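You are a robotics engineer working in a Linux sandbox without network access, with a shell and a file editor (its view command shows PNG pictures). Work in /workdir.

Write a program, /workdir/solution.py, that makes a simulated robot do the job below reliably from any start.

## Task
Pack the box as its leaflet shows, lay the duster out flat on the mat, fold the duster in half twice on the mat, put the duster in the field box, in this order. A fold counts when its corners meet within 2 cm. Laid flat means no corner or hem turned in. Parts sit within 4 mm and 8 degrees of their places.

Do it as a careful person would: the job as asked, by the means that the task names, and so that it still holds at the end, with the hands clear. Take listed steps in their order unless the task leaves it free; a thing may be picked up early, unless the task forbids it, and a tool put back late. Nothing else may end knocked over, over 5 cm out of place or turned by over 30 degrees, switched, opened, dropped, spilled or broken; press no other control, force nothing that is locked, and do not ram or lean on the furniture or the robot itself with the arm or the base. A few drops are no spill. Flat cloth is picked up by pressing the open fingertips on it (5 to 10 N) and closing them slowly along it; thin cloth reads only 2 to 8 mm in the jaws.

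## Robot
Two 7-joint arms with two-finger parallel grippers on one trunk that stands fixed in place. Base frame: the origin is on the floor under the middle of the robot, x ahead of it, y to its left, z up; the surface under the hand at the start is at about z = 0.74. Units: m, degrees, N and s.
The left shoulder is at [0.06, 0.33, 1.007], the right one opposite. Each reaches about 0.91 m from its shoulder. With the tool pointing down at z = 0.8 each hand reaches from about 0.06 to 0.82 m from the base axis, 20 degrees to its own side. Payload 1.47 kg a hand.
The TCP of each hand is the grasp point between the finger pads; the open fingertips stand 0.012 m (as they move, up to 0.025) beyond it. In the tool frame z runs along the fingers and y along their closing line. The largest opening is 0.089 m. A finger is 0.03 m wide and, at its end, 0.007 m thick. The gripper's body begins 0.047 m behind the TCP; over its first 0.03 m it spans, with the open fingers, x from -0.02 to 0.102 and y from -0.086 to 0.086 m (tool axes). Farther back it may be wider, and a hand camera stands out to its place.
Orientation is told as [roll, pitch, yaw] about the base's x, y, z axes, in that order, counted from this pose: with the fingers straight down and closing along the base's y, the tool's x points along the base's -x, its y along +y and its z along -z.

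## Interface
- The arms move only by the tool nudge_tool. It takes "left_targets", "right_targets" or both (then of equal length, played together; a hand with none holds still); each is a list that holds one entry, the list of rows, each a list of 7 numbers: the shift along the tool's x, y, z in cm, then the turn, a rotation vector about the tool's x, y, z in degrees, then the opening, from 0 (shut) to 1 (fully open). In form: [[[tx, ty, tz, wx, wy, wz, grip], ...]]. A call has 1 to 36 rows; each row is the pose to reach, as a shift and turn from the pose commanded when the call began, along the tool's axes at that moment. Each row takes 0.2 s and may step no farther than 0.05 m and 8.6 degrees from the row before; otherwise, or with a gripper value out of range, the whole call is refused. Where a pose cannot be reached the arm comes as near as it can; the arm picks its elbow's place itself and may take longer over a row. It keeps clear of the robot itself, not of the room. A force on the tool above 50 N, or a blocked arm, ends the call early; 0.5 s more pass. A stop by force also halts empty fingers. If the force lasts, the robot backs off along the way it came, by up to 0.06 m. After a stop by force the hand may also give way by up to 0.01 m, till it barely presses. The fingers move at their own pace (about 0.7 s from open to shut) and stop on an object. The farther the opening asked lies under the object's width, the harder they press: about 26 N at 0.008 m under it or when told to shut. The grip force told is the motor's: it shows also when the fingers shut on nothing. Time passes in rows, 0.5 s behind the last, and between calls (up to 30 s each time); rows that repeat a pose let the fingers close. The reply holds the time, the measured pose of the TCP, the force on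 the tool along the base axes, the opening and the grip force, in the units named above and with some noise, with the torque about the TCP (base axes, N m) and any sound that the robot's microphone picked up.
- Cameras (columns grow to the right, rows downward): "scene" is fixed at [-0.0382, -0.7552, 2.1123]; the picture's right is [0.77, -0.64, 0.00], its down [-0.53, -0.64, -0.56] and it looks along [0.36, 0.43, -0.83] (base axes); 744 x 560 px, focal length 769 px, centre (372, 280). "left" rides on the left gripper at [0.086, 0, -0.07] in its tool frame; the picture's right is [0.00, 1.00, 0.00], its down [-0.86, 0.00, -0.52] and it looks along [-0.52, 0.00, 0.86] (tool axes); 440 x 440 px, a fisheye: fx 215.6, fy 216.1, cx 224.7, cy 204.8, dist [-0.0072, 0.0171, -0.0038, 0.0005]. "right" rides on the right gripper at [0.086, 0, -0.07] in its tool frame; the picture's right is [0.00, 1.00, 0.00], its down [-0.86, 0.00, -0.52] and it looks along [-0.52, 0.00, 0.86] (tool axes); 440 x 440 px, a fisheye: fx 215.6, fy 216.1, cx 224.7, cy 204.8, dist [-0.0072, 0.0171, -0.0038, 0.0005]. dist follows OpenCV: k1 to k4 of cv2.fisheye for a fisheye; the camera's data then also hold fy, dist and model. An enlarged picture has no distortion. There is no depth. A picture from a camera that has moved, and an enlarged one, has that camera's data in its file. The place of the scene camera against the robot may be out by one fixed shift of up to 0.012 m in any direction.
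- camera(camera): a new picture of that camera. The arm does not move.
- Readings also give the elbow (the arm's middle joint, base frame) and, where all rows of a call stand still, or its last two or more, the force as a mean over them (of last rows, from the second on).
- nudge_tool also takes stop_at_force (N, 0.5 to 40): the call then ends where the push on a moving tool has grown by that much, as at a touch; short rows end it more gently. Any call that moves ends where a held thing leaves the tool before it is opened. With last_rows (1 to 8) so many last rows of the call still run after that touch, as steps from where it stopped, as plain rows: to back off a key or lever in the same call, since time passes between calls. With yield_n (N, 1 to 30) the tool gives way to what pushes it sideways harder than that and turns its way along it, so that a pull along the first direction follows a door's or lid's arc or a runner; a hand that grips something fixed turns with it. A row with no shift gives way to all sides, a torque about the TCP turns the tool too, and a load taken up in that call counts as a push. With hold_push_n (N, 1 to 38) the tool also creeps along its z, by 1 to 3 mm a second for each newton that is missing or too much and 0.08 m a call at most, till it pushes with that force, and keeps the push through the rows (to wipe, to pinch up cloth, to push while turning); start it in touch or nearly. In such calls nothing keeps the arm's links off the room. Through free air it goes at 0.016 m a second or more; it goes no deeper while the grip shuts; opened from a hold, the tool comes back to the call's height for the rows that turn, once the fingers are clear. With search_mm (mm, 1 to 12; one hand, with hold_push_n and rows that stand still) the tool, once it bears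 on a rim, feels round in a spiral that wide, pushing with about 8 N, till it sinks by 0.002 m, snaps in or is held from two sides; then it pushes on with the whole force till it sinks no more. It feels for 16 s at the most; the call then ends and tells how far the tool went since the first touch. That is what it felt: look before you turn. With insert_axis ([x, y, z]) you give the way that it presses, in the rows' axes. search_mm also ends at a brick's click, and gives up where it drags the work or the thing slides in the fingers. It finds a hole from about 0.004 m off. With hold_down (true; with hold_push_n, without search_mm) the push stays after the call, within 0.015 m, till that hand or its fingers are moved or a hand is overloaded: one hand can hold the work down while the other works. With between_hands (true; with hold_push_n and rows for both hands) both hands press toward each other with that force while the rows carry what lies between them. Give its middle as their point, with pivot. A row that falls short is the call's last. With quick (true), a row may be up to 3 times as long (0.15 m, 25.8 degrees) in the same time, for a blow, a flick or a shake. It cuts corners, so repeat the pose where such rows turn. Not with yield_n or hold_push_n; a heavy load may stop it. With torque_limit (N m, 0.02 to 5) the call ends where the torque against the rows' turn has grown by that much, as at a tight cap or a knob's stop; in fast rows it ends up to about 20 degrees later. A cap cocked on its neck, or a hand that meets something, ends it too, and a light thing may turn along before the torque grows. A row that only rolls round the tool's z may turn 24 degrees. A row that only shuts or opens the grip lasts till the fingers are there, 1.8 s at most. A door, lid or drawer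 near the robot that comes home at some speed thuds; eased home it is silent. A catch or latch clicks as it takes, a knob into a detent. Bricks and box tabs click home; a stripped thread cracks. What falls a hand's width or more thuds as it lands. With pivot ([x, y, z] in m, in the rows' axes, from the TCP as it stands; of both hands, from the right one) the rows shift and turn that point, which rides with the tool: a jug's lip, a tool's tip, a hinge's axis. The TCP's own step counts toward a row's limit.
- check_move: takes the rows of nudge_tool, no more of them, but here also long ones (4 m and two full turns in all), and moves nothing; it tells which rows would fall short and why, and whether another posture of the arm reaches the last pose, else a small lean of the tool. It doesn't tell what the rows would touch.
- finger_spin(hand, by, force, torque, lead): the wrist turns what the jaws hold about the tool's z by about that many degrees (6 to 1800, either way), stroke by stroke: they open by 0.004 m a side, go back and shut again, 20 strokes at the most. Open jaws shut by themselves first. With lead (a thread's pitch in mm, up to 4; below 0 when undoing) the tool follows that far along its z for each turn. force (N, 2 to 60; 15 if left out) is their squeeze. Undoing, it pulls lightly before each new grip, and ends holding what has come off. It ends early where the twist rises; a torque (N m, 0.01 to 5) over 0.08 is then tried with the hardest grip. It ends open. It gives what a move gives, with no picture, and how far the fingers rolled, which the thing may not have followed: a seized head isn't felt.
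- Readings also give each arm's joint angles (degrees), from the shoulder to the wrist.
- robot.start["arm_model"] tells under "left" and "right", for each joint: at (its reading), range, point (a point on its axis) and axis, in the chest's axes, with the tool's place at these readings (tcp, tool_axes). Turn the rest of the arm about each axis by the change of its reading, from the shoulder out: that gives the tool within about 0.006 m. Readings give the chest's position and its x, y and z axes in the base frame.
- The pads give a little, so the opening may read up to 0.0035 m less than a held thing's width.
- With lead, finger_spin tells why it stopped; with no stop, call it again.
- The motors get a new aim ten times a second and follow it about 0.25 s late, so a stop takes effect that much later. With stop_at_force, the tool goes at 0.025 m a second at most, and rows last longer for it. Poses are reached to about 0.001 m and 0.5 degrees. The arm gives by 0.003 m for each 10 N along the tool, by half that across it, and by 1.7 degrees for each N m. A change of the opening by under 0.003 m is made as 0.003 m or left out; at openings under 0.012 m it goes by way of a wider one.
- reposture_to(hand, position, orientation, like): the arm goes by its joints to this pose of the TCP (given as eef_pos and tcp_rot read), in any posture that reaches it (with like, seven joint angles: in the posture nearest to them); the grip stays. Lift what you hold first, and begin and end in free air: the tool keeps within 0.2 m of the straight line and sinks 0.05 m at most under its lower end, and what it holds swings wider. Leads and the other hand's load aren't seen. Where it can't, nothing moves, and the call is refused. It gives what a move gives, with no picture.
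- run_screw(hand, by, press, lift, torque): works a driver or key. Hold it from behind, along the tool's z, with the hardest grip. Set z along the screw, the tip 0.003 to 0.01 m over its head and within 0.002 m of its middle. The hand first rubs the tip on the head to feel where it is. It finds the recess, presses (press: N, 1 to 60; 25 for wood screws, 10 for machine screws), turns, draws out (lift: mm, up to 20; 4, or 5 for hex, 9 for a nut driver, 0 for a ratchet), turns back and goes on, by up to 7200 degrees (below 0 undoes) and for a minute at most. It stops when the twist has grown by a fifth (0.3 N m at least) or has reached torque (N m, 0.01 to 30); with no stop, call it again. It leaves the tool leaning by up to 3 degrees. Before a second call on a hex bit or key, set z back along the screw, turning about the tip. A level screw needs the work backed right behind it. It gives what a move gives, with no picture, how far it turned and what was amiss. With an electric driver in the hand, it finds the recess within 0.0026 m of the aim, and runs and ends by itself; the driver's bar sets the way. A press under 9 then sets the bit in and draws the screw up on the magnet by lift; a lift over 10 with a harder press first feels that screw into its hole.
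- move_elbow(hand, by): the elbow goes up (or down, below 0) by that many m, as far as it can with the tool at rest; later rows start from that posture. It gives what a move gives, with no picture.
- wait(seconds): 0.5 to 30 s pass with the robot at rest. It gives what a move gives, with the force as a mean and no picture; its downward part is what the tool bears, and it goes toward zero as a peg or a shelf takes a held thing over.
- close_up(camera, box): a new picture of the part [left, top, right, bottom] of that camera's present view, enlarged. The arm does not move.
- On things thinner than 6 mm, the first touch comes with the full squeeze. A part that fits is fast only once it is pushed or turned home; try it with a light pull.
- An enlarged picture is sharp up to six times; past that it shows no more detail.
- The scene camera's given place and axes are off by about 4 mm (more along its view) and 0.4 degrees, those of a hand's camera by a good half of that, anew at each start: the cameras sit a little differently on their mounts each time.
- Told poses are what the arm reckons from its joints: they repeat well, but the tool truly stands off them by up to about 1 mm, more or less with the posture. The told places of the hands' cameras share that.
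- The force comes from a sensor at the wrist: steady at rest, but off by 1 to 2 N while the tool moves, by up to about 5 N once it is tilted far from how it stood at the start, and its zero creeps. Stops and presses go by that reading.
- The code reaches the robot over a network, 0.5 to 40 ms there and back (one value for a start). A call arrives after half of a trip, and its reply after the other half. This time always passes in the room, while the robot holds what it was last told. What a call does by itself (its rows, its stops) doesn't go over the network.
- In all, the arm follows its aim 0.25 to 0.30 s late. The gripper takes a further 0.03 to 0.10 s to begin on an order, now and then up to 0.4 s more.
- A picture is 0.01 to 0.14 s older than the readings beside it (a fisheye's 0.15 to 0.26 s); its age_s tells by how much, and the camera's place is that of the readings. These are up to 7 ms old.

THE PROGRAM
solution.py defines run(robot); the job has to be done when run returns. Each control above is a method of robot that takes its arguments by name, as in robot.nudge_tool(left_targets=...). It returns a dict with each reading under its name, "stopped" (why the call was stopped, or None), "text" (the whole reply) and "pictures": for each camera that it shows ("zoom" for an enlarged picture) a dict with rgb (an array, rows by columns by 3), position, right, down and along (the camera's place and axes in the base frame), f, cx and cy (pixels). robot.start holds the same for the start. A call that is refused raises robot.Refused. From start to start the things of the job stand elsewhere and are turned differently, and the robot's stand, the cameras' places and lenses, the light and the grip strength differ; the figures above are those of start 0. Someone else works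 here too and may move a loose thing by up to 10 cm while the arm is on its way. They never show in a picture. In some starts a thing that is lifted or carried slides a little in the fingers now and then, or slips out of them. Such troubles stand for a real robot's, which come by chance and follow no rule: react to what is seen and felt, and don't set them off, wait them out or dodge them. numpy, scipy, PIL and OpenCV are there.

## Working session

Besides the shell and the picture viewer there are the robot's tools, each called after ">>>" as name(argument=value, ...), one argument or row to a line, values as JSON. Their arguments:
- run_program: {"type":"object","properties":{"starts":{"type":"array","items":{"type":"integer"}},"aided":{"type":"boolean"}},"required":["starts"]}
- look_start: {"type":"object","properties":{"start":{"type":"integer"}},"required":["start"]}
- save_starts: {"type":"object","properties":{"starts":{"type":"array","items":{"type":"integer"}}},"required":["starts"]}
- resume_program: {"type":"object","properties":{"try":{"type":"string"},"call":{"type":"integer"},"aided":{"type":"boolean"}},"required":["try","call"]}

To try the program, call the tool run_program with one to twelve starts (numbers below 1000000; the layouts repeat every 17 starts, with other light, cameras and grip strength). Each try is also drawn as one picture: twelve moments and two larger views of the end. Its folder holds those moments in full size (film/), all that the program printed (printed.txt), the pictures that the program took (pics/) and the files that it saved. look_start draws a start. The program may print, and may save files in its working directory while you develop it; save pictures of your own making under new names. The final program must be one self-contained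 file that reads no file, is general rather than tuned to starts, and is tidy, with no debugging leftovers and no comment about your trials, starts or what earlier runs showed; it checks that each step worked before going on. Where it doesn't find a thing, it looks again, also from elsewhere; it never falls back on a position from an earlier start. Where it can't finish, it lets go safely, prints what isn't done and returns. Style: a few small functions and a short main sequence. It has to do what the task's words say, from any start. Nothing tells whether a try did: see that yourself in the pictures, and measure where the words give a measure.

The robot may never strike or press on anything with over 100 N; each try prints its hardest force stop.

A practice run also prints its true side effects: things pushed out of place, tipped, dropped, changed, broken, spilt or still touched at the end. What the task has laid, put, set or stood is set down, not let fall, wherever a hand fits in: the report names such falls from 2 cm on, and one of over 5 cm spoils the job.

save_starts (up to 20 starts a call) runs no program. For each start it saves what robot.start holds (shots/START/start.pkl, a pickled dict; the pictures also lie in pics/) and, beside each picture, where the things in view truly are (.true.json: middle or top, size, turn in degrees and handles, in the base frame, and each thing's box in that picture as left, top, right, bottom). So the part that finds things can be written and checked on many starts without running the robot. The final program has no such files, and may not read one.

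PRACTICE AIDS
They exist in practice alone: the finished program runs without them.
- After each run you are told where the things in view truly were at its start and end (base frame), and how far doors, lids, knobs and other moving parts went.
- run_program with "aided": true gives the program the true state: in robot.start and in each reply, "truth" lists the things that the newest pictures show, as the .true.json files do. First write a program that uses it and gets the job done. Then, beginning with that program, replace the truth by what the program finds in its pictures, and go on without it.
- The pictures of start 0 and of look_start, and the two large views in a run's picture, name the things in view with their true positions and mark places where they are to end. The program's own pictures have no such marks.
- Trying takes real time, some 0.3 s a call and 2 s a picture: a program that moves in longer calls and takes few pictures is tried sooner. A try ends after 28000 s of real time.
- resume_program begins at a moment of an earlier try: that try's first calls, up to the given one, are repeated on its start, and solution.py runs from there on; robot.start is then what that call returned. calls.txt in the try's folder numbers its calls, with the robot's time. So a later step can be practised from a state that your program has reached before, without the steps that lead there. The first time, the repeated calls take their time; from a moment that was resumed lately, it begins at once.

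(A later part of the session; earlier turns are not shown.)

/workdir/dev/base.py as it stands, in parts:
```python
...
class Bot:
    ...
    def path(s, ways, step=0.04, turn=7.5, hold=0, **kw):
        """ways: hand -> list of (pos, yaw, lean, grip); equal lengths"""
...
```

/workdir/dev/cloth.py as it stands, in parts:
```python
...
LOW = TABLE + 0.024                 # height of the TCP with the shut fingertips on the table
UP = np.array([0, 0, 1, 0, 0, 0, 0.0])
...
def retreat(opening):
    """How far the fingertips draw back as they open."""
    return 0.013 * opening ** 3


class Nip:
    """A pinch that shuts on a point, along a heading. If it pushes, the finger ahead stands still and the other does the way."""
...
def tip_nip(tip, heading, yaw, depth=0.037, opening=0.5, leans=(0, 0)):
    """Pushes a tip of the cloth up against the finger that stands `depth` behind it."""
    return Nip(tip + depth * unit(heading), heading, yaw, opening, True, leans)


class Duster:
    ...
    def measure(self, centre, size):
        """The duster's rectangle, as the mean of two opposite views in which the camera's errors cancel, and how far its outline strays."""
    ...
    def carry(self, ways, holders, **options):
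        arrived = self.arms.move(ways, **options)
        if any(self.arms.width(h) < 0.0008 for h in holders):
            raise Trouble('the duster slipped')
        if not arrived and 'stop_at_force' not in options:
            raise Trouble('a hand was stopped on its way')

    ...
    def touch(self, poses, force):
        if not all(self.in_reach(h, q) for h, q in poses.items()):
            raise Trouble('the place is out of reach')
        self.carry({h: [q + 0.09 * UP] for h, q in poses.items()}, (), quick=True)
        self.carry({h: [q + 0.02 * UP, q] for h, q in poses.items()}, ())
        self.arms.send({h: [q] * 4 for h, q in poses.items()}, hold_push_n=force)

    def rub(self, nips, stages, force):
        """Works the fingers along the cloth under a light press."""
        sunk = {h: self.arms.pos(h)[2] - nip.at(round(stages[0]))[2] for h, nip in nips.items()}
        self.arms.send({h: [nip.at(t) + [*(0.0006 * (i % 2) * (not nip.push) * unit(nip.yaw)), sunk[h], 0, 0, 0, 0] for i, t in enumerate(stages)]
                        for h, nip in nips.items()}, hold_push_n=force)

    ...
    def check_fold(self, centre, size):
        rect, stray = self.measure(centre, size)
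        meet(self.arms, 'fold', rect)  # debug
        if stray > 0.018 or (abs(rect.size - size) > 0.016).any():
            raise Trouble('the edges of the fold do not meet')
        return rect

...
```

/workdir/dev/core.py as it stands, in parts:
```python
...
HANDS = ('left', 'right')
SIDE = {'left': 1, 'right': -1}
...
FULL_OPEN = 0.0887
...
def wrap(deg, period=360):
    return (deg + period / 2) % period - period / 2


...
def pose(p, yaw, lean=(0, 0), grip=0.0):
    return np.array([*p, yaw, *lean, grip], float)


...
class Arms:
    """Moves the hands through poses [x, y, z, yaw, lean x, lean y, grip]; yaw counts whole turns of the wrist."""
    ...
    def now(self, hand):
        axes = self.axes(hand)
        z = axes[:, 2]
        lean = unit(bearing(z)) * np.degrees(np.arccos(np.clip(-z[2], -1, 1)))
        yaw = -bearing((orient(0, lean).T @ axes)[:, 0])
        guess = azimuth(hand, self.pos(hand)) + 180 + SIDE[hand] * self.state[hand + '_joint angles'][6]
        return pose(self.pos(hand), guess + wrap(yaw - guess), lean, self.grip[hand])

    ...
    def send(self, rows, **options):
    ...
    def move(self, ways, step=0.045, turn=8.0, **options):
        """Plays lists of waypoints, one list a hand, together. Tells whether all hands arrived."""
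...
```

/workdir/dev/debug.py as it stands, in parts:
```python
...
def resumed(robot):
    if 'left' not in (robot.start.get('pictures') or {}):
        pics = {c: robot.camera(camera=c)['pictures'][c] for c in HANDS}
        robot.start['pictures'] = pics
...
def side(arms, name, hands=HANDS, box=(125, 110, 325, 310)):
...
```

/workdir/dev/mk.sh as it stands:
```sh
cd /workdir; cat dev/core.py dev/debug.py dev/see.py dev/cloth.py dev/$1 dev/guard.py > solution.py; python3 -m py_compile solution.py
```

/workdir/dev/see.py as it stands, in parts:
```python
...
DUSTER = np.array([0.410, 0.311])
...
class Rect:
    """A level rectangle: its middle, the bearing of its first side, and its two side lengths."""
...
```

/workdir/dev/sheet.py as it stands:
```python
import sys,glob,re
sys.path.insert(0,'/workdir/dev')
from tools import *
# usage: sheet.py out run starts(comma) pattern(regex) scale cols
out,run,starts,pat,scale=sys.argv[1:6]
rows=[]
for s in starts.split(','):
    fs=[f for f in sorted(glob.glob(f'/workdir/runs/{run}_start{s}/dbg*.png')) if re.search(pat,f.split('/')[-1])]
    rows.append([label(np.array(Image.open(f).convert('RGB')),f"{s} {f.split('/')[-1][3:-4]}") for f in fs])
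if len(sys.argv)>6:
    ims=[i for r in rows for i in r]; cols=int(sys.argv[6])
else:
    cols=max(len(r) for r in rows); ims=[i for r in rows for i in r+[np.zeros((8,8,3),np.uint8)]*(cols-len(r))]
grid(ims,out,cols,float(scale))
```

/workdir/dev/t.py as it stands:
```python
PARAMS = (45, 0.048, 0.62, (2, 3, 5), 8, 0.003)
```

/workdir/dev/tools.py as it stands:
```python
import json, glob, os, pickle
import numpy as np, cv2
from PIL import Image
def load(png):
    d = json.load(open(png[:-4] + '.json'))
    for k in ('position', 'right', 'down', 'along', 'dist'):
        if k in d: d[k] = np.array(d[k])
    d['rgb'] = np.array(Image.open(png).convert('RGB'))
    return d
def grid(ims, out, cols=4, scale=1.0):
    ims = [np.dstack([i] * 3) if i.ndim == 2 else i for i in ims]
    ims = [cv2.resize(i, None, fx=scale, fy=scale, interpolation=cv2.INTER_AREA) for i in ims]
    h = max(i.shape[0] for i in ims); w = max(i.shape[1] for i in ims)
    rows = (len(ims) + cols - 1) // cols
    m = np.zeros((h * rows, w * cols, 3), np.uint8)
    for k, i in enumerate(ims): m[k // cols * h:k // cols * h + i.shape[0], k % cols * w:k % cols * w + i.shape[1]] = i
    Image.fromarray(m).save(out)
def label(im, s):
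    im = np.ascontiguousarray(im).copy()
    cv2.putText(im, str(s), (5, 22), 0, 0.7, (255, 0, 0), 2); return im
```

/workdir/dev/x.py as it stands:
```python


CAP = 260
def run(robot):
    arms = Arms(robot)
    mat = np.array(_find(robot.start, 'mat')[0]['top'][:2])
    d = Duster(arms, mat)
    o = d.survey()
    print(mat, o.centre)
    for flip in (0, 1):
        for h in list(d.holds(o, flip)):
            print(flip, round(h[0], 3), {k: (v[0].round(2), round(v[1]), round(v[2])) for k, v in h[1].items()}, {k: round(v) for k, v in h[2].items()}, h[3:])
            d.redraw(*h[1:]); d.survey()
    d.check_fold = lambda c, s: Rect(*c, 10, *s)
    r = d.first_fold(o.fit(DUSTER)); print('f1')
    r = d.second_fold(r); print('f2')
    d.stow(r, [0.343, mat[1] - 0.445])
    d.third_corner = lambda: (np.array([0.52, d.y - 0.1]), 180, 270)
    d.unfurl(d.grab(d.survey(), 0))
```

View /workdir/tmp/m.png

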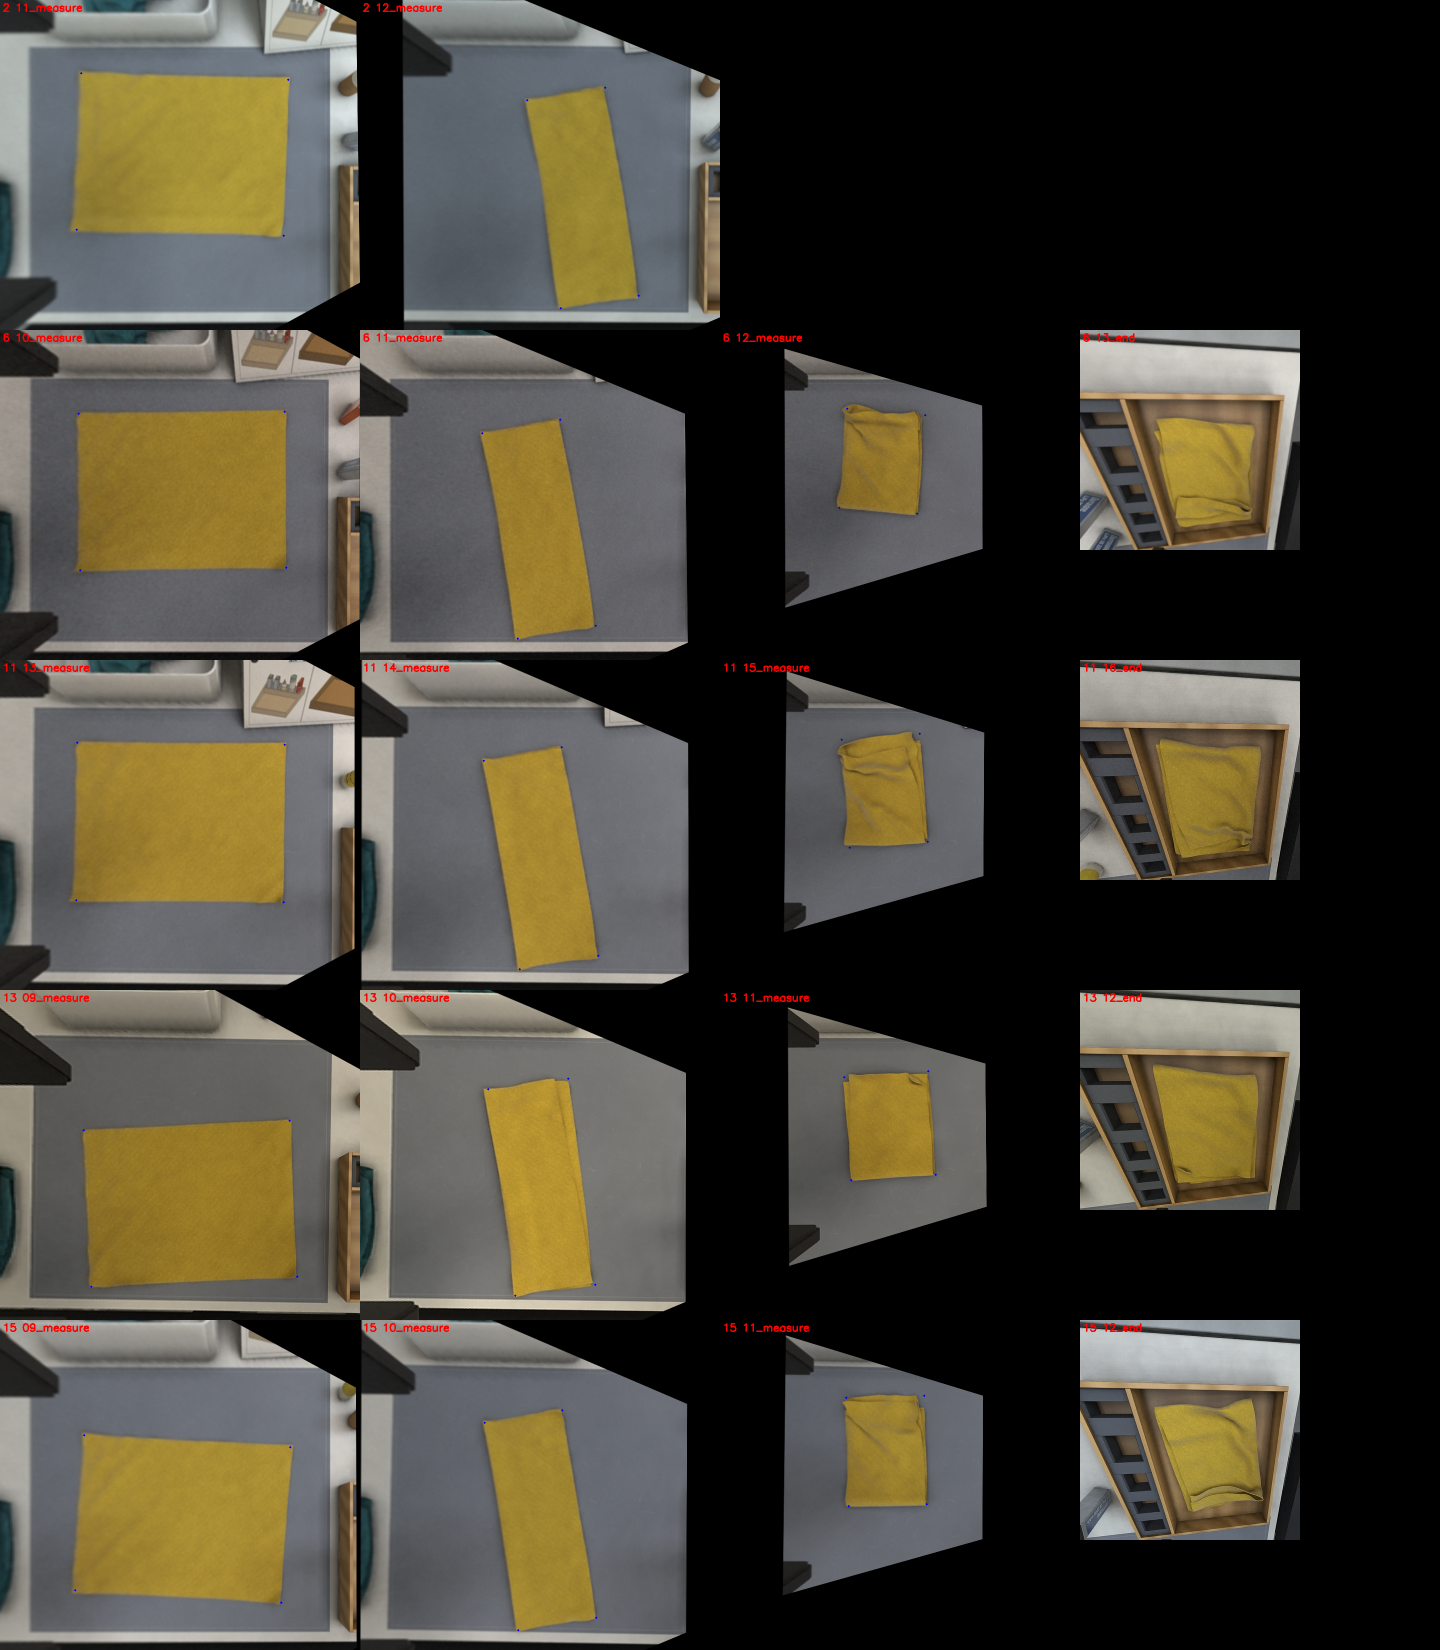

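```bash
cd /workdir; cat dev/x3.py | head -40; for r in 020_start4 020_start7 020_start1 021_start4 022_start4 023_start4; do echo == $r; grep -E "^(widths|SIDE|STAGE|pinch)" runs/$r/log.txt | tail -8 | cut -c1-170; done; ls runs/021_start4 runs/022_start4 | grep dbg | tr '\n' ' '
```

```text
def scoop(d, hems, depth, opening, force, leans, steps=10):
    """hems: {hand: (point, inward bearing, yaw)}"""
    arms = d.arms
    def at(h, t):
        p, b, yaw = hems[h]
        lean = np.interp(t, [0, 1], leans)
        xy = p + unit(b) * (depth - opening * (1 - t) * FULL_OPEN / 2 - 0.024 * np.sin(np.radians(lean)))
        return pose([*xy, LOW + 0.003], yaw, unit(b) * lean, opening * (1 - t))
    d.carry({h: [at(h, 0) + 0.1 * UP] for h in hems}, (), quick=True)
    d.carry({h: [at(h, 0) + 0.02 * UP, at(h, 0)] for h in hems}, ())
    arms.send({h: [at(h, 0)] * 4 for h in hems}, hold_push_n=force)
    rows = {}
    for h in hems:
        dz = arms.pos(h)[2] - at(h, 0)[2]
        rows[h] = [at(h, t) + (dz + retreat(opening * (1 - 0)) - retreat(opening * (1 - t))) * UP for t in np.r_[np.linspace(0, 1, steps + 1)[1:], 1]]
    arms.send(rows, hold_push_n=force)


def run(robot):
    resumed(robot)
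    arms = Arms(robot)
    d = Duster(arms, [0.482, 0.024])
    rect = Rect(0.4405, 0.072, 20.2, 0.416, 0.157)
    along = wrap(rect.angle, 180)
    u, v = unit(along), unit(along + 90)
    L, W = rect.size
    depth = 0.035
    yaws = {h: along + 180 + 90 * SIDE[h] for h in HANDS}
    hems = {h: (rect.centre - L / 2 * u + SIDE[h] * (W / 2 - 0.012) * v, along, yaws[h]) for h in HANDS}
    scoop(d, hems, depth, 0.5, 6, (4, 8))
    side(arms, 'pinched')
    q = {h: arms.now(h) for h in HANDS}
    run = L - 2 * depth + 0.008
    def at(s, z):
        return {h: pose([*(q[h][:2] + s * run * u - SIDE[h] * 0.001 * v), LOW + z], q[h][3]) for h in HANDS}
    def go(legs, **k):
        ps = [at(*l) for l in legs]
        d.carry({h: [p[h] for p in ps] for h in HANDS}, HANDS, **k)
== 020_start4
STAGE fold1 159 s [0.418 0.157] d [5, 9] top 0.752 open 0.51
pinch {'left': (array([  0.419,   0.137,   0.768, 290.045,   0.   ,   0.   ,   0.6  ]), np.float64(-0.0)), 'right': (array([  0.468,   0.005,   0.768, 110.045,   0.   ,  
widths {'left': 0.0048, 'right': 0.0068}
widths {'left': 0.0032, 'right': 0.0044}
STAGE fold2 196 s [0.211 0.167] d [11, 18, 21, 23, 36, 40] top 0.765 open 0.28
pinch {'right': (array([ 0.332,  0.034,  0.768, 90.634,  0.   ,  0.   ,  0.55 ]), np.float64(-0.0243925))} 8
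widths {'right': 0.0032}
STAGE stowed 216 s d [15, 15, 16, 23, 31, 37] top 0.766 open 0.27
== 020_start7
STAGE fold1 180 s [0.414 0.154] d [5, 10] top 0.753 open 0.51
pinch {'left': (array([  0.422,   0.138,   0.768, 289.819,   0.   ,   0.   ,   0.6  ]), np.float64(-0.0)), 'right': (array([  0.469,   0.008,   0.768, 109.819,   0.   ,  
widths {'left': 0.0031, 'right': 0.0041}
widths {'left': 0.0031, 'right': 0.0037}
STAGE fold2 212 s [0.231 0.171] d [5, 35, 91, 96, 108, 113] top 0.771 open 0.3
pinch {'right': (array([ 0.326,  0.037,  0.768, 91.602,  0.   ,  0.   ,  0.55 ]), np.float64(-0.0243925))} 8
widths {'right': 0.0068}
STAGE stowed 236 s d [40, 43, 77, 99, 105, 117] top 0.804 open 0.27
== 020_start1
STAGE fold1 234 s [0.419 0.158] d [4, 9] top 0.753 open 0.52
pinch {'left': (array([  0.42 ,   0.14 ,   0.768, 289.383,   0.   ,   0.   ,   0.6  ]), np.float64(-0.0)), 'right': (array([  0.468,   0.006,   0.768, 109.383,   0.   ,  
widths {'left': 0.0068, 'right': 0.0109}
widths {'left': 0.0054, 'right': 0.0109}
STAGE fold2 266 s [0.219 0.177] d [18, 53, 86, 86, 91, 91] top 0.774 open 0.29
pinch {'right': (array([ 0.336,  0.041,  0.768, 90.782,  0.   ,  0.   ,  0.55 ]), np.float64(-0.0243925))} 8
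widths {'right': 0.0027}
STAGE stowed 289 s d [7, 28, 74, 79, 80, 85] top 0.777 open 0.29
== 021_start4
pinch {'left': (array([  0.238,   0.067,   0.768, 290.346,   0.   ,   0.   ,   0.5  ]), np.float64(0.022175)), 'right': (array([  0.284,  -0.06 ,   0.768, 110.346,   0.  
widths {'left': 0.0024, 'right': 0.002}
STAGE lifted 182 s d [7, 22, 28] top 0.763 open 0.26
STAGE fold2 189 s [0.207 0.163] d [7, 22, 28] top 0.763 open 0.26
STAGE ironed 209 s [0.212 0.161] d [5, 32, 36] top 0.759 open 0.26
== 022_start4
SIDE half {'left': 0.0032, 'right': 0.0108} [[0.584, 0.044, 0.742], [0.574, 0.033, 0.746], [0.348, -0.035, 0.747], [0.35, -0.03, 0.741]]
SIDE hang {'left': 0.0032, 'right': 0.0108} [[0.485, 0.029, 0.741], [0.478, -0.003, 0.763], [0.442, 0.012, 0.75], [0.426, 0.041, 0.741]]
SIDE touch {'left': 0.0032, 'right': 0.0108} [[0.569, 0.079, 0.741], [0.593, 0.049, 0.741], [0.571, 0.06, 0.741], [0.536, 0.094, 0.741]]
SIDE drag {'left': 0.0032, 'right': 0.0108} [[0.568, 0.078, 0.741], [0.6, 0.047, 0.741], [0.572, 0.061, 0.741], [0.536, 0.094, 0.741]]
SIDE drag2 {'left': 0.0032, 'right': 0.0108} [[0.562, 0.075, 0.741], [0.594, 0.035, 0.741], [0.559, 0.052, 0.741], [0.527, 0.092, 0.741]]
SIDE down {'left': 0.0036, 'right': 0.0108} [[0.53, 0.085, 0.743], [0.517, 0.014, 0.748], [0.494, 0.03, 0.742], [0.471, 0.089, 0.741]]
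SIDE lifted {'left': 0.0184, 'right': 0.026} [[0.529, 0.085, 0.743], [0.517, 0.014, 0.747], [0.493, 0.03, 0.742], [0.471, 0.089, 0.741]]
STAGE fold2 184 s d [29, 58, 62, 65, 72, 88] top 0.77 open 0.29
== 023_start4
SIDE pinched {'left': 0.0027, 'right': 0.0027} [[0.665, 0.075, 0.742], [0.662, 0.07, 0.745], [0.3, -0.052, 0.756], [0.297, -0.054, 0.74]]
SIDE up {'left': 0.0027, 'right': 0.0027} [[0.665, 0.075, 0.742], [0.662, 0.07, 0.745], [0.308, -0.05, 0.792], [0.273, -0.047, 0.741]]
SIDE apex {'left': 0.0027, 'right': 0.0027} [[0.665, 0.075, 0.742], [0.662, 0.07, 0.745], [0.466, 0.009, 0.893], [0.384, 0.121, 0.75]]
SIDE down {'left': 0.0027, 'right': 0.0027} [[0.666, 0.075, 0.742], [0.662, 0.071, 0.745], [0.631, 0.069, 0.766], [0.45, 0.162, 0.746]]
SIDE opened {'left': 0.0352, 'right': 0.0356} [[0.667, 0.075, 0.741], [0.664, 0.07, 0.743], [0.649, 0.072, 0.752], [0.451, 0.164, 0.745]]
SIDE ploughed {'left': 0.0352, 'right': 0.0352} [[0.669, 0.074, 0.742], [0.666, 0.069, 0.745], [0.663, 0.079, 0.749], [0.463, 0.174, 0.742]]
STAGE fold2 181 s d [6, 10, 11] top 0.763 open 0.27
dbg01_measure.png dbg02_pinched.png dbg03_apex.png dbg04_down.png dbg05_opened.png dbg06_lifted.png dbg07_measure.png dbg08_ironed.png dbg09_measure.png dbg01_pinched.png dbg02_half.png dbg03_hang.png dbg04_touch.png dbg05_drag.png dbg06_drag2.png dbg07_down.png dbg08_lifted.png 
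```

```bash
cd /workdir; python3 - <<'E'
import sys; sys.path.insert(0,'dev')
from tools import *
fs=sorted(glob.glob('runs/022_start4/dbg*.png'))[:6]+[f for s in (4,7,1) for f in sorted(glob.glob(f'runs/020_start{s}/dbg*two*.png'))]
ims=[]
for f in fs:
    im=np.array(Image.open(f).convert('RGB'))
    for k in range(0,im.shape[1],440): ims.append(label(im[:,k:k+440],f.split('/')[1][:3]+f.split('/')[1][9:]+f.split('/')[-1][5:-4]))
grid(ims,'tmp/m.png',6,0.72)
E
```

```text
(no output)
```

View /workdir/tmp/m.png

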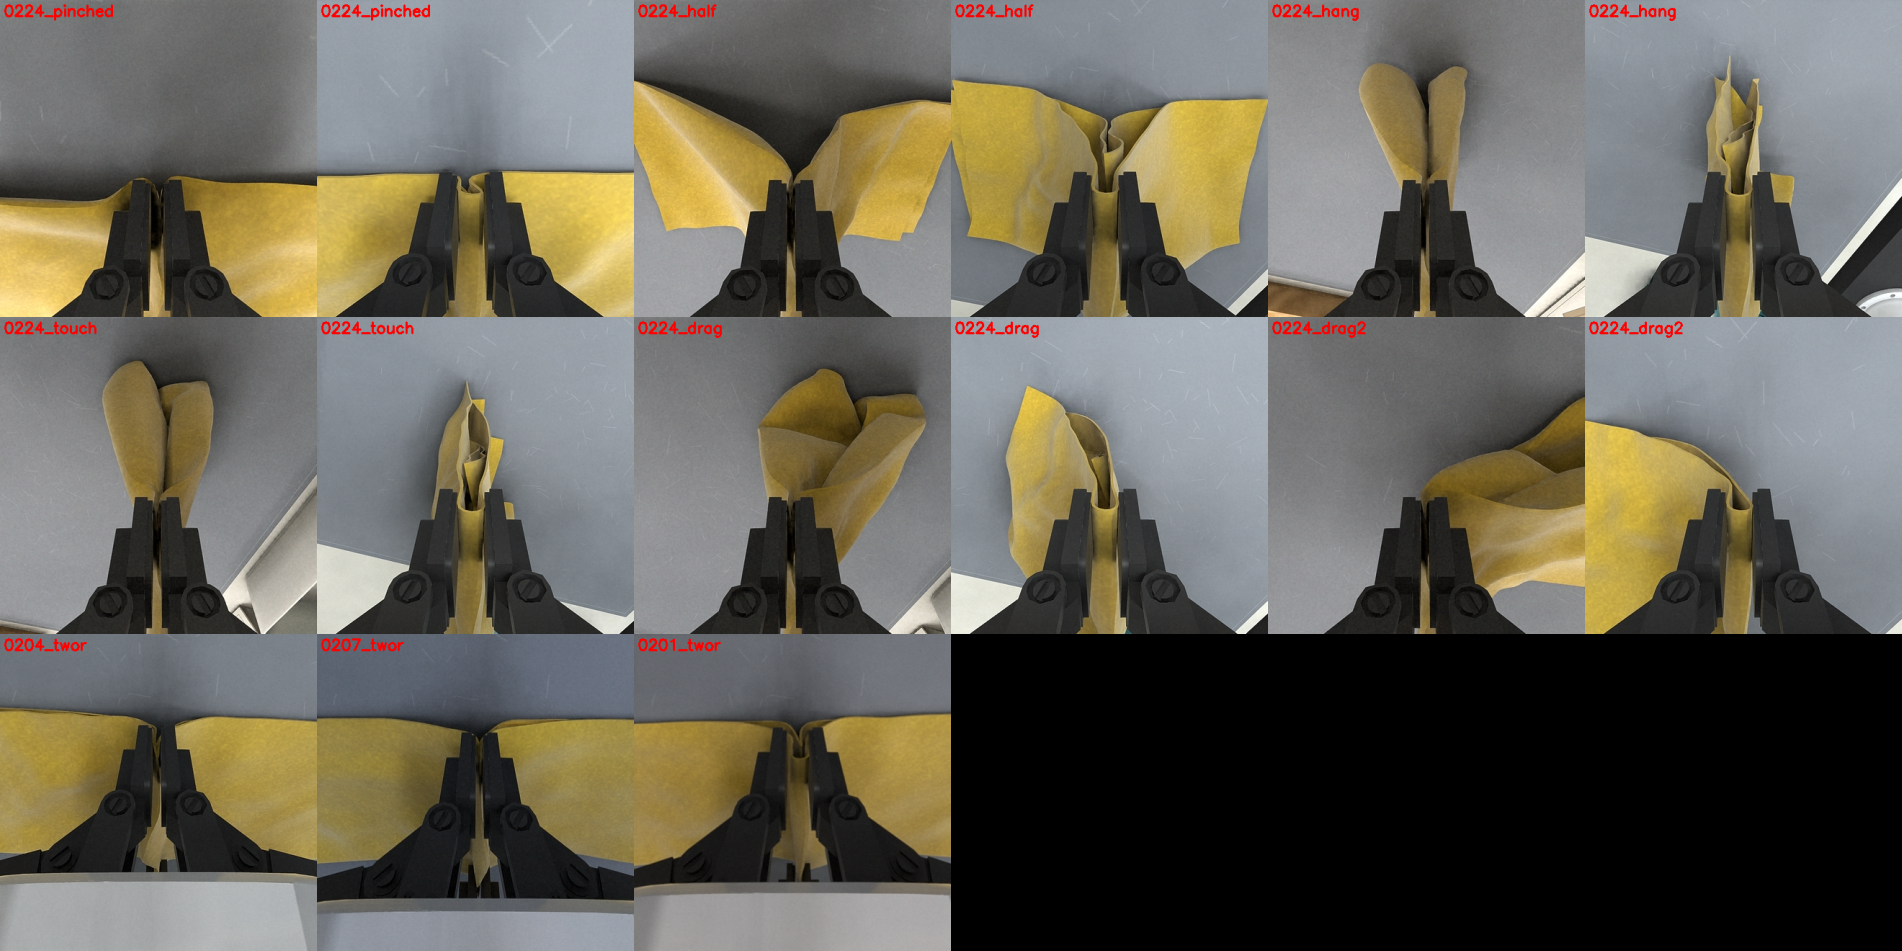

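```bash
cd /workdir; python3 - <<'E'
import sys; sys.path.insert(0,'dev')
from tools import *
ims=[]
for r in ('026','027','028'):
  for f in sorted(glob.glob(f'runs/{r}_start4/dbg*.png')):
    if 'measure' in f or 'apex' in f: continue
    im=np.array(Image.open(f).convert('RGB'))
    ims.append(label(im[:,-440:],r+f.split('/')[-1][5:-4]))
grid(ims[:18],'tmp/m.png',6,0.72)
E
for r in 026 027 028; do grep -E "^(SIDE|corners)" runs/${r}_start4/log.txt | cut -c1-170; done; cat runs/026_start4/calls.txt | tail -32 | cut -c1-100
```

```text
SIDE pinched {'left': 0.0036, 'right': 0.0027} [[0.665, -0.017, 0.741], [0.661, -0.021, 0.744], [0.294, -0.059, 0.766], [0.297, -0.06, 0.741]]
SIDE up {'left': 0.0032, 'right': 0.0027} [[0.665, -0.017, 0.741], [0.661, -0.021, 0.744], [0.307, -0.057, 0.805], [0.309, -0.059, 0.781]]
SIDE apex {'left': 0.0032, 'right': 0.0027} [[0.665, -0.017, 0.741], [0.661, -0.021, 0.744], [0.463, -0.031, 0.902], [0.462, -0.032, 0.879]]
SIDE down {'left': 0.0032, 'right': 0.0027} [[0.667, -0.017, 0.741], [0.665, -0.021, 0.744], [0.63, 0.002, 0.776], [0.629, 0.003, 0.752]]
SIDE opened {'left': 0.0364, 'right': 0.036} [[0.667, -0.018, 0.741], [0.665, -0.021, 0.744], [0.662, -0.013, 0.762], [0.636, 0.003, 0.754]]
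SIDE ploughed {'left': 0.036, 'right': 0.036} [[0.667, -0.018, 0.741], [0.665, -0.022, 0.744], [0.668, -0.016, 0.746], [0.65, -0.005, 0.757]]
corners fold2 [[0.667, -0.018, 0.741], [0.665, -0.022, 0.744], [0.668, -0.016, 0.746], [0.65, -0.005, 0.757]]
SIDE pinched {'left': 0.0027, 'right': 0.002} [[0.665, -0.016, 0.741], [0.661, -0.021, 0.744], [0.292, -0.068, 0.757], [0.288, -0.079, 0.741]]
SIDE up {'left': 0.0027, 'right': 0.002} [[0.665, -0.016, 0.741], [0.661, -0.021, 0.744], [0.304, -0.066, 0.797], [0.27, -0.076, 0.741]]
SIDE apex {'left': 0.0027, 'right': 0.002} [[0.665, -0.016, 0.741], [0.661, -0.021, 0.744], [0.465, -0.039, 0.894], [0.389, 0.074, 0.741]]
SIDE down {'left': 0.0027, 'right': 0.002} [[0.67, -0.017, 0.741], [0.667, -0.021, 0.746], [0.637, -0.009, 0.766], [0.469, 0.088, 0.756]]
SIDE opened {'left': 0.036, 'right': 0.036} [[0.671, -0.018, 0.741], [0.669, -0.022, 0.744], [0.661, -0.019, 0.749], [0.469, 0.089, 0.753]]
SIDE ploughed {'left': 0.0356, 'right': 0.036} [[0.673, -0.022, 0.741], [0.671, -0.026, 0.743], [0.669, -0.018, 0.746], [0.485, 0.102, 0.75]]
corners fold2 [[0.673, -0.022, 0.741], [0.671, -0.026, 0.743], [0.669, -0.018, 0.746], [0.485, 0.102, 0.75]]
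SIDE swept {'left': 0.0, 'right': 0.0} [[0.686, -0.025, 0.741], [0.684, -0.029, 0.743], [0.691, -0.029, 0.749], [0.492, 0.089, 0.751]]
SIDE pressed {'left': 0.0, 'right': 0.0} [[0.687, -0.024, 0.741], [0.685, -0.028, 0.742], [0.69, -0.026, 0.742], [0.492, 0.088, 0.751]]
corners pressed [[0.687, -0.024, 0.741], [0.685, -0.028, 0.742], [0.69, -0.026, 0.742], [0.492, 0.088, 0.751]]
SIDE ironed {'left': 0.0, 'right': 0.0604} [[0.697, -0.03, 0.741], [0.694, -0.034, 0.742], [0.7, -0.033, 0.742], [0.502, 0.082, 0.752]]
corners ironed [[0.697, -0.03, 0.741], [0.694, -0.034, 0.742], [0.7, -0.033, 0.742], [0.502, 0.082, 0.752]]
SIDE pinched {'left': 0.0044, 'right': 0.0027} [[0.665, -0.017, 0.741], [0.661, -0.021, 0.744], [0.294, -0.054, 0.772], [0.302, -0.057, 0.742]]
SIDE up {'left': 0.0024, 'right': 0.0027} [[0.665, -0.017, 0.741], [0.661, -0.021, 0.744], [0.307, -0.051, 0.812], [0.313, -0.057, 0.782]]
SIDE apex {'left': 0.0024, 'right': 0.0027} [[0.665, -0.017, 0.741], [0.661, -0.021, 0.744], [0.464, -0.024, 0.909], [0.464, -0.032, 0.878]]
SIDE down {'left': 0.0024, 'right': 0.0027} [[0.67, -0.016, 0.743], [0.668, -0.019, 0.746], [0.632, 0.008, 0.781], [0.626, 0.001, 0.751]]
SIDE opened {'left': 0.0356, 'right': 0.0356} [[0.671, -0.016, 0.741], [0.669, -0.02, 0.742], [0.651, -0.006, 0.77], [0.627, -0.001, 0.746]]
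SIDE pressing {'left': 0.0356, 'right': 0.036} [[0.696, -0.023, 0.741], [0.694, -0.026, 0.745], [0.684, -0.029, 0.762], [0.657, -0.015, 0.745]]
SIDE pressed {'left': 0.0352, 'right': 0.0356} [[0.696, -0.022, 0.741], [0.694, -0.026, 0.742], [0.673, -0.03, 0.774], [0.662, -0.008, 0.755]]
corners pressed [[0.696, -0.022, 0.741], [0.694, -0.026, 0.742], [0.673, -0.03, 0.774], [0.662, -0.008, 0.755]]
SIDE pressing {'left': 0.0356, 'right': 0.036} [[0.697, -0.023, 0.741], [0.695, -0.027, 0.742], [0.701, -0.035, 0.766], [0.688, -0.016, 0.746]]
SIDE pressed {'left': 0.0352, 'right': 0.0356} [[0.697, -0.023, 0.741], [0.695, -0.027, 0.743], [0.707, -0.042, 0.742], [0.685, -0.018, 0.756]]
corners pressed [[0.697, -0.023, 0.741], [0.695, -0.027, 0.743], [0.707, -0.042, 0.742], [0.685, -0.018, 0.756]]
SIDE pressing {'left': 0.0364, 'right': 0.0372} [[0.698, -0.022, 0.741], [0.696, -0.026, 0.741], [0.71, -0.042, 0.741], [0.692, -0.02, 0.749]]
SIDE pressed {'left': 0.0352, 'right': 0.0356} [[0.698, -0.023, 0.741], [0.696, -0.027, 0.742], [0.709, -0.044, 0.741], [0.692, -0.024, 0.75]]
corners pressed [[0.698, -0.023, 0.741], [0.696, -0.027, 0.742], [0.709, -0.044, 0.741], [0.692, -0.024, 0.75]]
89 165.7 s nudge_tool
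90 167.7 s nudge_tool
91 169.1 s nudge_tool
92 169.2 s close_up
93 171.6 s nudge_tool
94 172.4 s nudge_tool
95 172.4 s close_up
96 175.6 s nudge_tool
97 176.6 s nudge_tool
98 177.9 s nudge_tool
99 179.4 s nudge_tool
100 182.2 s nudge_tool
101 182.2 s close_up
102 182.2 s close_up
103 184.1 s nudge_tool
104 184.1 s close_up
105 184.2 s close_up
106 186.8 s nudge_tool
107 186.8 s close_up
108 186.8 s close_up
109 189.8 s nudge_tool
110 189.8 s close_up
111 189.8 s close_up
112 191.2 s nudge_tool
113 193.0 s nudge_tool
114 193.0 s close_up
115 193.0 s close_up
116 196.0 s nudge_tool
117 197.6 s nudge_tool
118 197.6 s close_up
119 197.6 s close_up
120 197.6 s close_up
```

View /workdir/tmp/m.png

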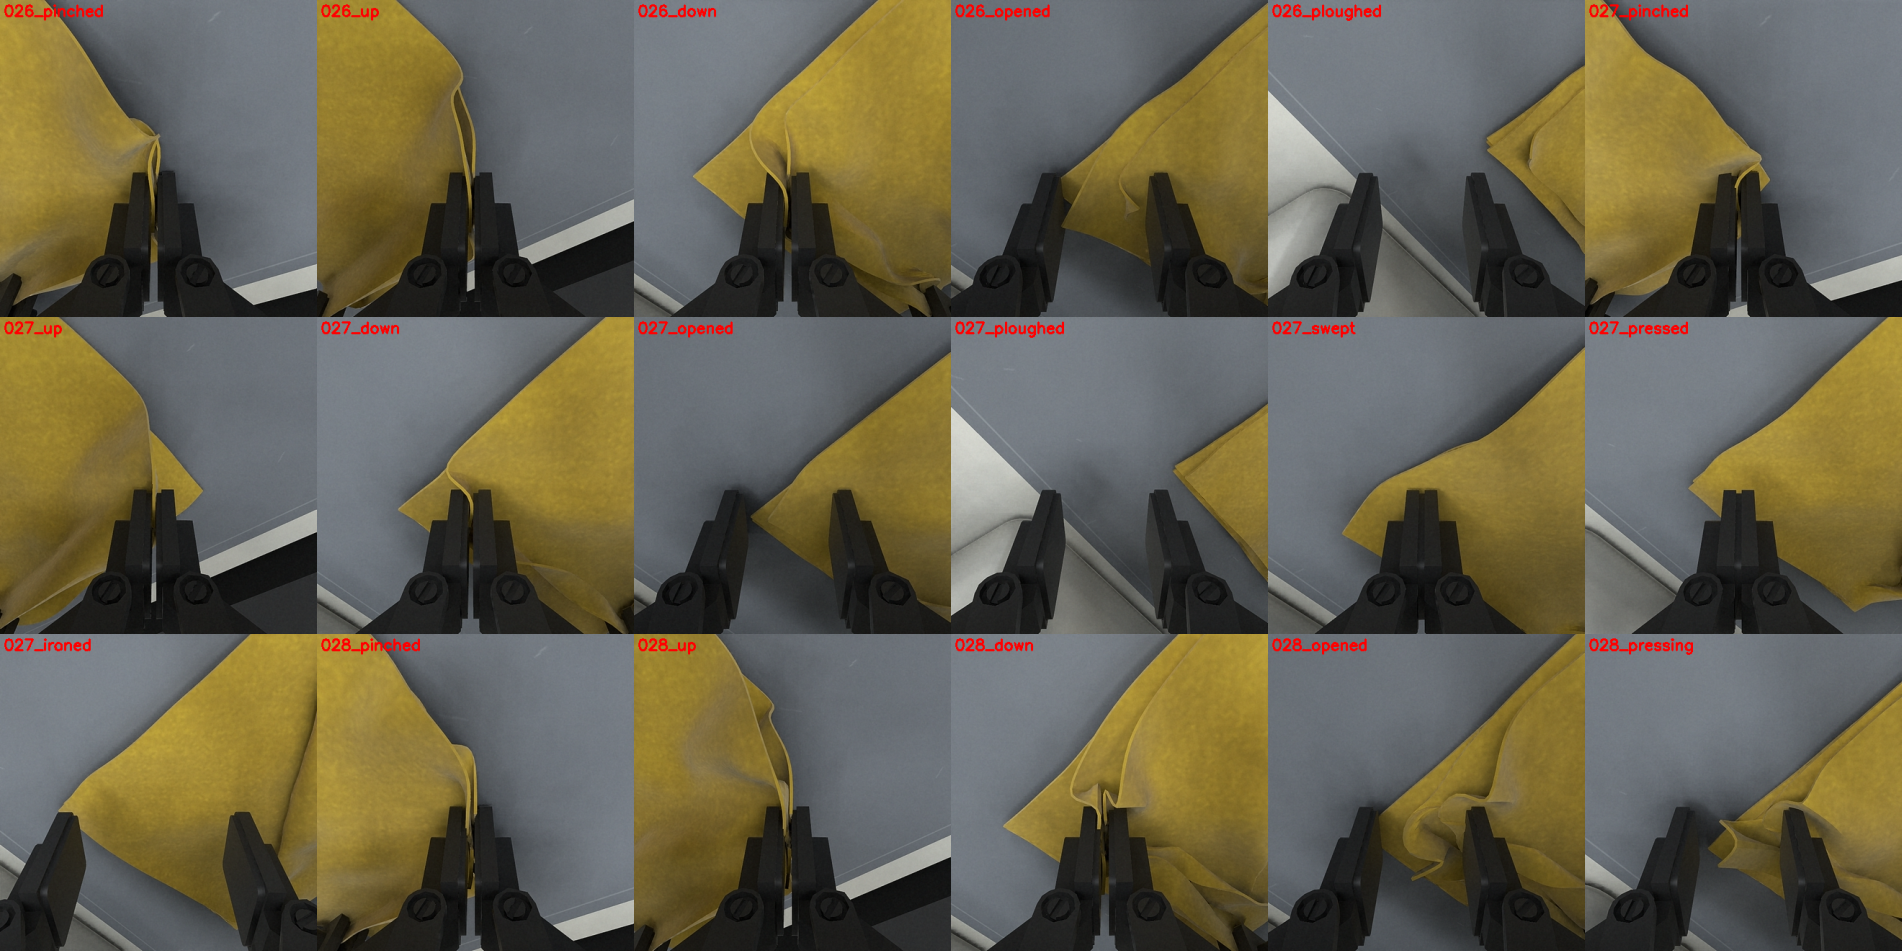

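```bash
cd /workdir; cat > dev/x6.py <<'E'


CAP = 999
def fold2(d, rect, deep, lap, raised, ldepth):
    arms = d.arms
    along = wrap(rect.angle, 180)
    strip = Rect(*rect.centre, along, *rect.size)
    u, v = strip.axes
    left = tip_nip(strip.at(-1, 1) - 0.011 * v, along, 270, ldepth)
    right = tip_nip(strip.at(-1, -1) + (lap - 0.015) * v, along, 90, deep, 0.62)
    d.touch({'left': left.at(0), 'right': right.at(0)}, 6)
    arms.send({'right': [arms.now('right')] * 2}, hold_push_n=5, hold_down=True)
    d.rub({'left': left}, np.r_[np.linspace(0.1, 1, 10), 1], 8)
    side(arms, 'pinched')
    q = arms.now('left')
    at = lambda f, i, z: pose([*(left.point + f * u - i * v), LOW + z], q[3])
    arms.move({'left': [at(0.005, 0.005, 0.025), at(*raised)]}, step=0.015)
    side(arms, 'raised')
    d.rub({'right': right}, np.r_[np.linspace(0.15, 1, 7), 1], 3)
    side(arms, 'shut')
    ways = {}
    for h, nip in (('left', left), ('right', right)):
        across = (2 * (rect.centre - nip.point) @ u + 0.002) * u
        ways[h] = [pose([*(nip.point + t * across), LOW + z], nip.yaw) for t, z in ((0.2, 0.09), (0.5, 0.14), (0.75, 0.09), (0.95, 0.03), (1, 0.01))]
    d.carry({h: w[:2] for h, w in ways.items()}, HANDS, step=0.025)
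    side(arms, 'apex')
    d.carry({h: w[2:] for h, w in ways.items()}, HANDS, step=0.025)
    side(arms, 'down')
    arms.move({h: [arms.now(h) + [*(u * t * FULL_OPEN / 2), -retreat(t), 0, 0, 0, t] for t in (0.15, 0.3, 0.45)] for h in HANDS})
    side(arms, 'opened')
    arms.move({h: [arms.now(h) + [*(u * 0.03), 0.008, 0, 0, 0, 0], arms.now(h) + [*(u * 0.05), 0.05, 0, 0, 0, 0]] for h in HANDS}, step=0.01)
    side(arms, 'off')
    return d.check_fold(strip.at(0.5, 0), DUSTER * 0.51)


def run(robot):
    resumed(robot)
    arms = Arms(robot)
    d = Duster(arms, [0.482, 0.024])
    r = Rect(0.4405, 0.072, 20.2, 0.416, 0.157)
    d.touch({h: Nip(r.at(0.7 * SIDE[h], -0.7), 110, 200).at(1) for h in HANDS}, 4)
    arms.send({h: [arms.now(h) + [0.006 * t * (h == 'right'), -(0.08 if h == 'left' else 0.03) * t, 0, 0, 0, 0, 0] for t in np.linspace(0.2, 1, 5)] for h in HANDS}, hold_push_n=4)
    arms.move({h: [arms.now(h) + 0.1 * UP] for h in HANDS})
    r, _ = d.measure(np.array([0.45, 0.02]), DUSTER * [1, 0.51])
    fold2(d, r, *PARAMS)
E
cat > dev/go.sh <<'E'
cd /workdir; echo "PARAMS = $2" > dev/t.py; cat dev/t.py dev/$1 > dev/x.py; bash dev/mk.sh x.py
E
bash dev/go.sh x6.py "(0.04, 0.016, (0.062, 0.035, 0.055), 0.03)"; python3 dev/fake.py 4 | tail -3; cat dev/see1.sh
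```

```text
REACH right [0.595 0.199 0.847] 0.682
EXC Trouble: the edges of the fold do not meet
sim 40.0 calls 24
cd /workdir; r=$(ls -d runs/* | tail -1); date; echo $r; grep -E "^SIDE|^TOUCH|^TRIAL|STAGE|NOTE|Error|Trouble" $r/log.txt | sed 's/np.float64//g' | cut -c1-250; b=${r##*/}; python3 dev/sheet.py tmp/m.png ${b%%_*} ${b##*start} "${1:-.}" ${2:-0.7} ${3:-3}
```

>>> resume_program(
  try="020_start4",
  call=83,
  aided=true,
)

```text
start 4: the program ran to its end; ended at 202 s after 44 calls; force stops 0; side effects: none; picture: runs/030_start4/film.png
truly, at the start (base frame, m): flight pack middle [0.573, -0.399, 0.795], turned -76.0 degrees; flight pack middle [0.629, -0.392, 0.795], turned -90.0 degrees; glue bottle middle [0.649, -0.498, 0.791], turned 60.0 degrees; propeller tube middle [0.657, -0.307, 0.807], turned -171.0 degrees; cell checker middle [0.582, -0.488, 0.778], turned 131.0 degrees; duster middle [0.688, 0.021, 0.763], its own corners [[0.624, 0.107, 0.741], [0.597, 0.017, 0.748], [0.799, -0.068, 0.741], [0.64, 0.078, 0.784]], 18% lying open; mat top [0.482, 0.024, 0.74], turned -90.0 degrees; field box top [0.343, -0.421, 0.746], turned -90.0 degrees; field box middle [0.375, -0.421, 0.763], turned -90.0 degrees; field box leaflet middle [0.861, -0.318, 0.873], turned -95.0 degrees; teal t-shirt middle [0.881, 0.114, 0.779], its own corners (two of the hem, then the upper outer ends) [[0.8, 0.119, 0.746], [0.876, 0.137, 0.745], [0.897, 0.015, 0.745], [0.82, 0.187, 0.747]], the middle of its top edge [0.973, 0.061, 0.746], 17% lying open; laundry tub middle [0.872, 0.104, 0.782], turned -90.0 degrees; folded teal t-shirt middle [0.378, 0.461, 0.771], turned -89.0 degrees; folded teal t-shirt middle [0.376, 0.453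, 0.75], turned -91.0 degrees
truly, at the end (base frame, m): flight pack middle [0.573, -0.399, 0.795], turned -76.0 degrees; flight pack middle [0.629, -0.392, 0.795], turned -90.0 degrees; glue bottle middle [0.649, -0.498, 0.791], turned 60.0 degrees; propeller tube middle [0.657, -0.307, 0.807], turned -171.0 degrees; cell checker middle [0.582, -0.488, 0.778], turned 131.0 degrees; duster middle [0.557, 0.041, 0.744], its own corners [[0.671, -0.014, 0.741], [0.668, -0.017, 0.743], [0.672, -0.014, 0.745], [0.64, 0.002, 0.756]], 26% lying open; mat top [0.482, 0.024, 0.74], turned -90.0 degrees; field box top [0.343, -0.421, 0.746], turned -90.0 degrees; field box middle [0.375, -0.421, 0.763], turned -90.0 degrees; teal t-shirt middle [0.881, 0.114, 0.779], its own corners (two of the hem, then the upper outer ends) [[0.8, 0.119, 0.746], [0.876, 0.137, 0.745], [0.897, 0.015, 0.745], [0.82, 0.187, 0.747]], the middle of its top edge [0.973, 0.061, 0.746], 17% lying open; laundry tub middle [0.872, 0.104, 0.782], turned -90.0 degrees; carton of horns middle [0.937, 0.02, 1.236], turned -90.0 degrees
```

```bash
cd /workdir; bash dev/see1.sh . 0.6 2
```

```text
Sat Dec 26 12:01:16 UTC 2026
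runs/030_start4
SIDE pinched {'left': 0.0024, 'right': 0.0552} [[0.667, -0.014, 0.741], [0.663, -0.018, 0.744], [0.271, -0.093, 0.741], [0.28, -0.09, 0.741]]
SIDE raised {'left': 0.0024, 'right': 0.0552} [[0.667, -0.014, 0.741], [0.663, -0.018, 0.744], [0.283, -0.088, 0.763], [0.279, -0.087, 0.741]]
SIDE shut {'left': 0.0024, 'right': 0.0024} [[0.667, -0.014, 0.741], [0.663, -0.018, 0.744], [0.305, -0.086, 0.769], [0.302, -0.076, 0.741]]
SIDE apex {'left': 0.0024, 'right': 0.0024} [[0.667, -0.014, 0.741], [0.663, -0.018, 0.744], [0.469, -0.053, 0.904], [0.466, -0.044, 0.876]]
SIDE down {'left': 0.0024, 'right': 0.0027} [[0.671, -0.013, 0.741], [0.668, -0.017, 0.747], [0.632, -0.023, 0.78], [0.629, -0.014, 0.752]]
SIDE opened {'left': 0.0404, 'right': 0.04} [[0.671, -0.013, 0.742], [0.668, -0.017, 0.745], [0.666, -0.01, 0.763], [0.639, 0.002, 0.757]]
SIDE off {'left': 0.0404, 'right': 0.04} [[0.671, -0.014, 0.741], [0.668, -0.017, 0.743], [0.672, -0.014, 0.745], [0.64, 0.002, 0.756]]
STAGE fold 202 s [0.207 0.158] d [4, 4, 5, 36, 37, 37] top 0.763 open 0.26
```

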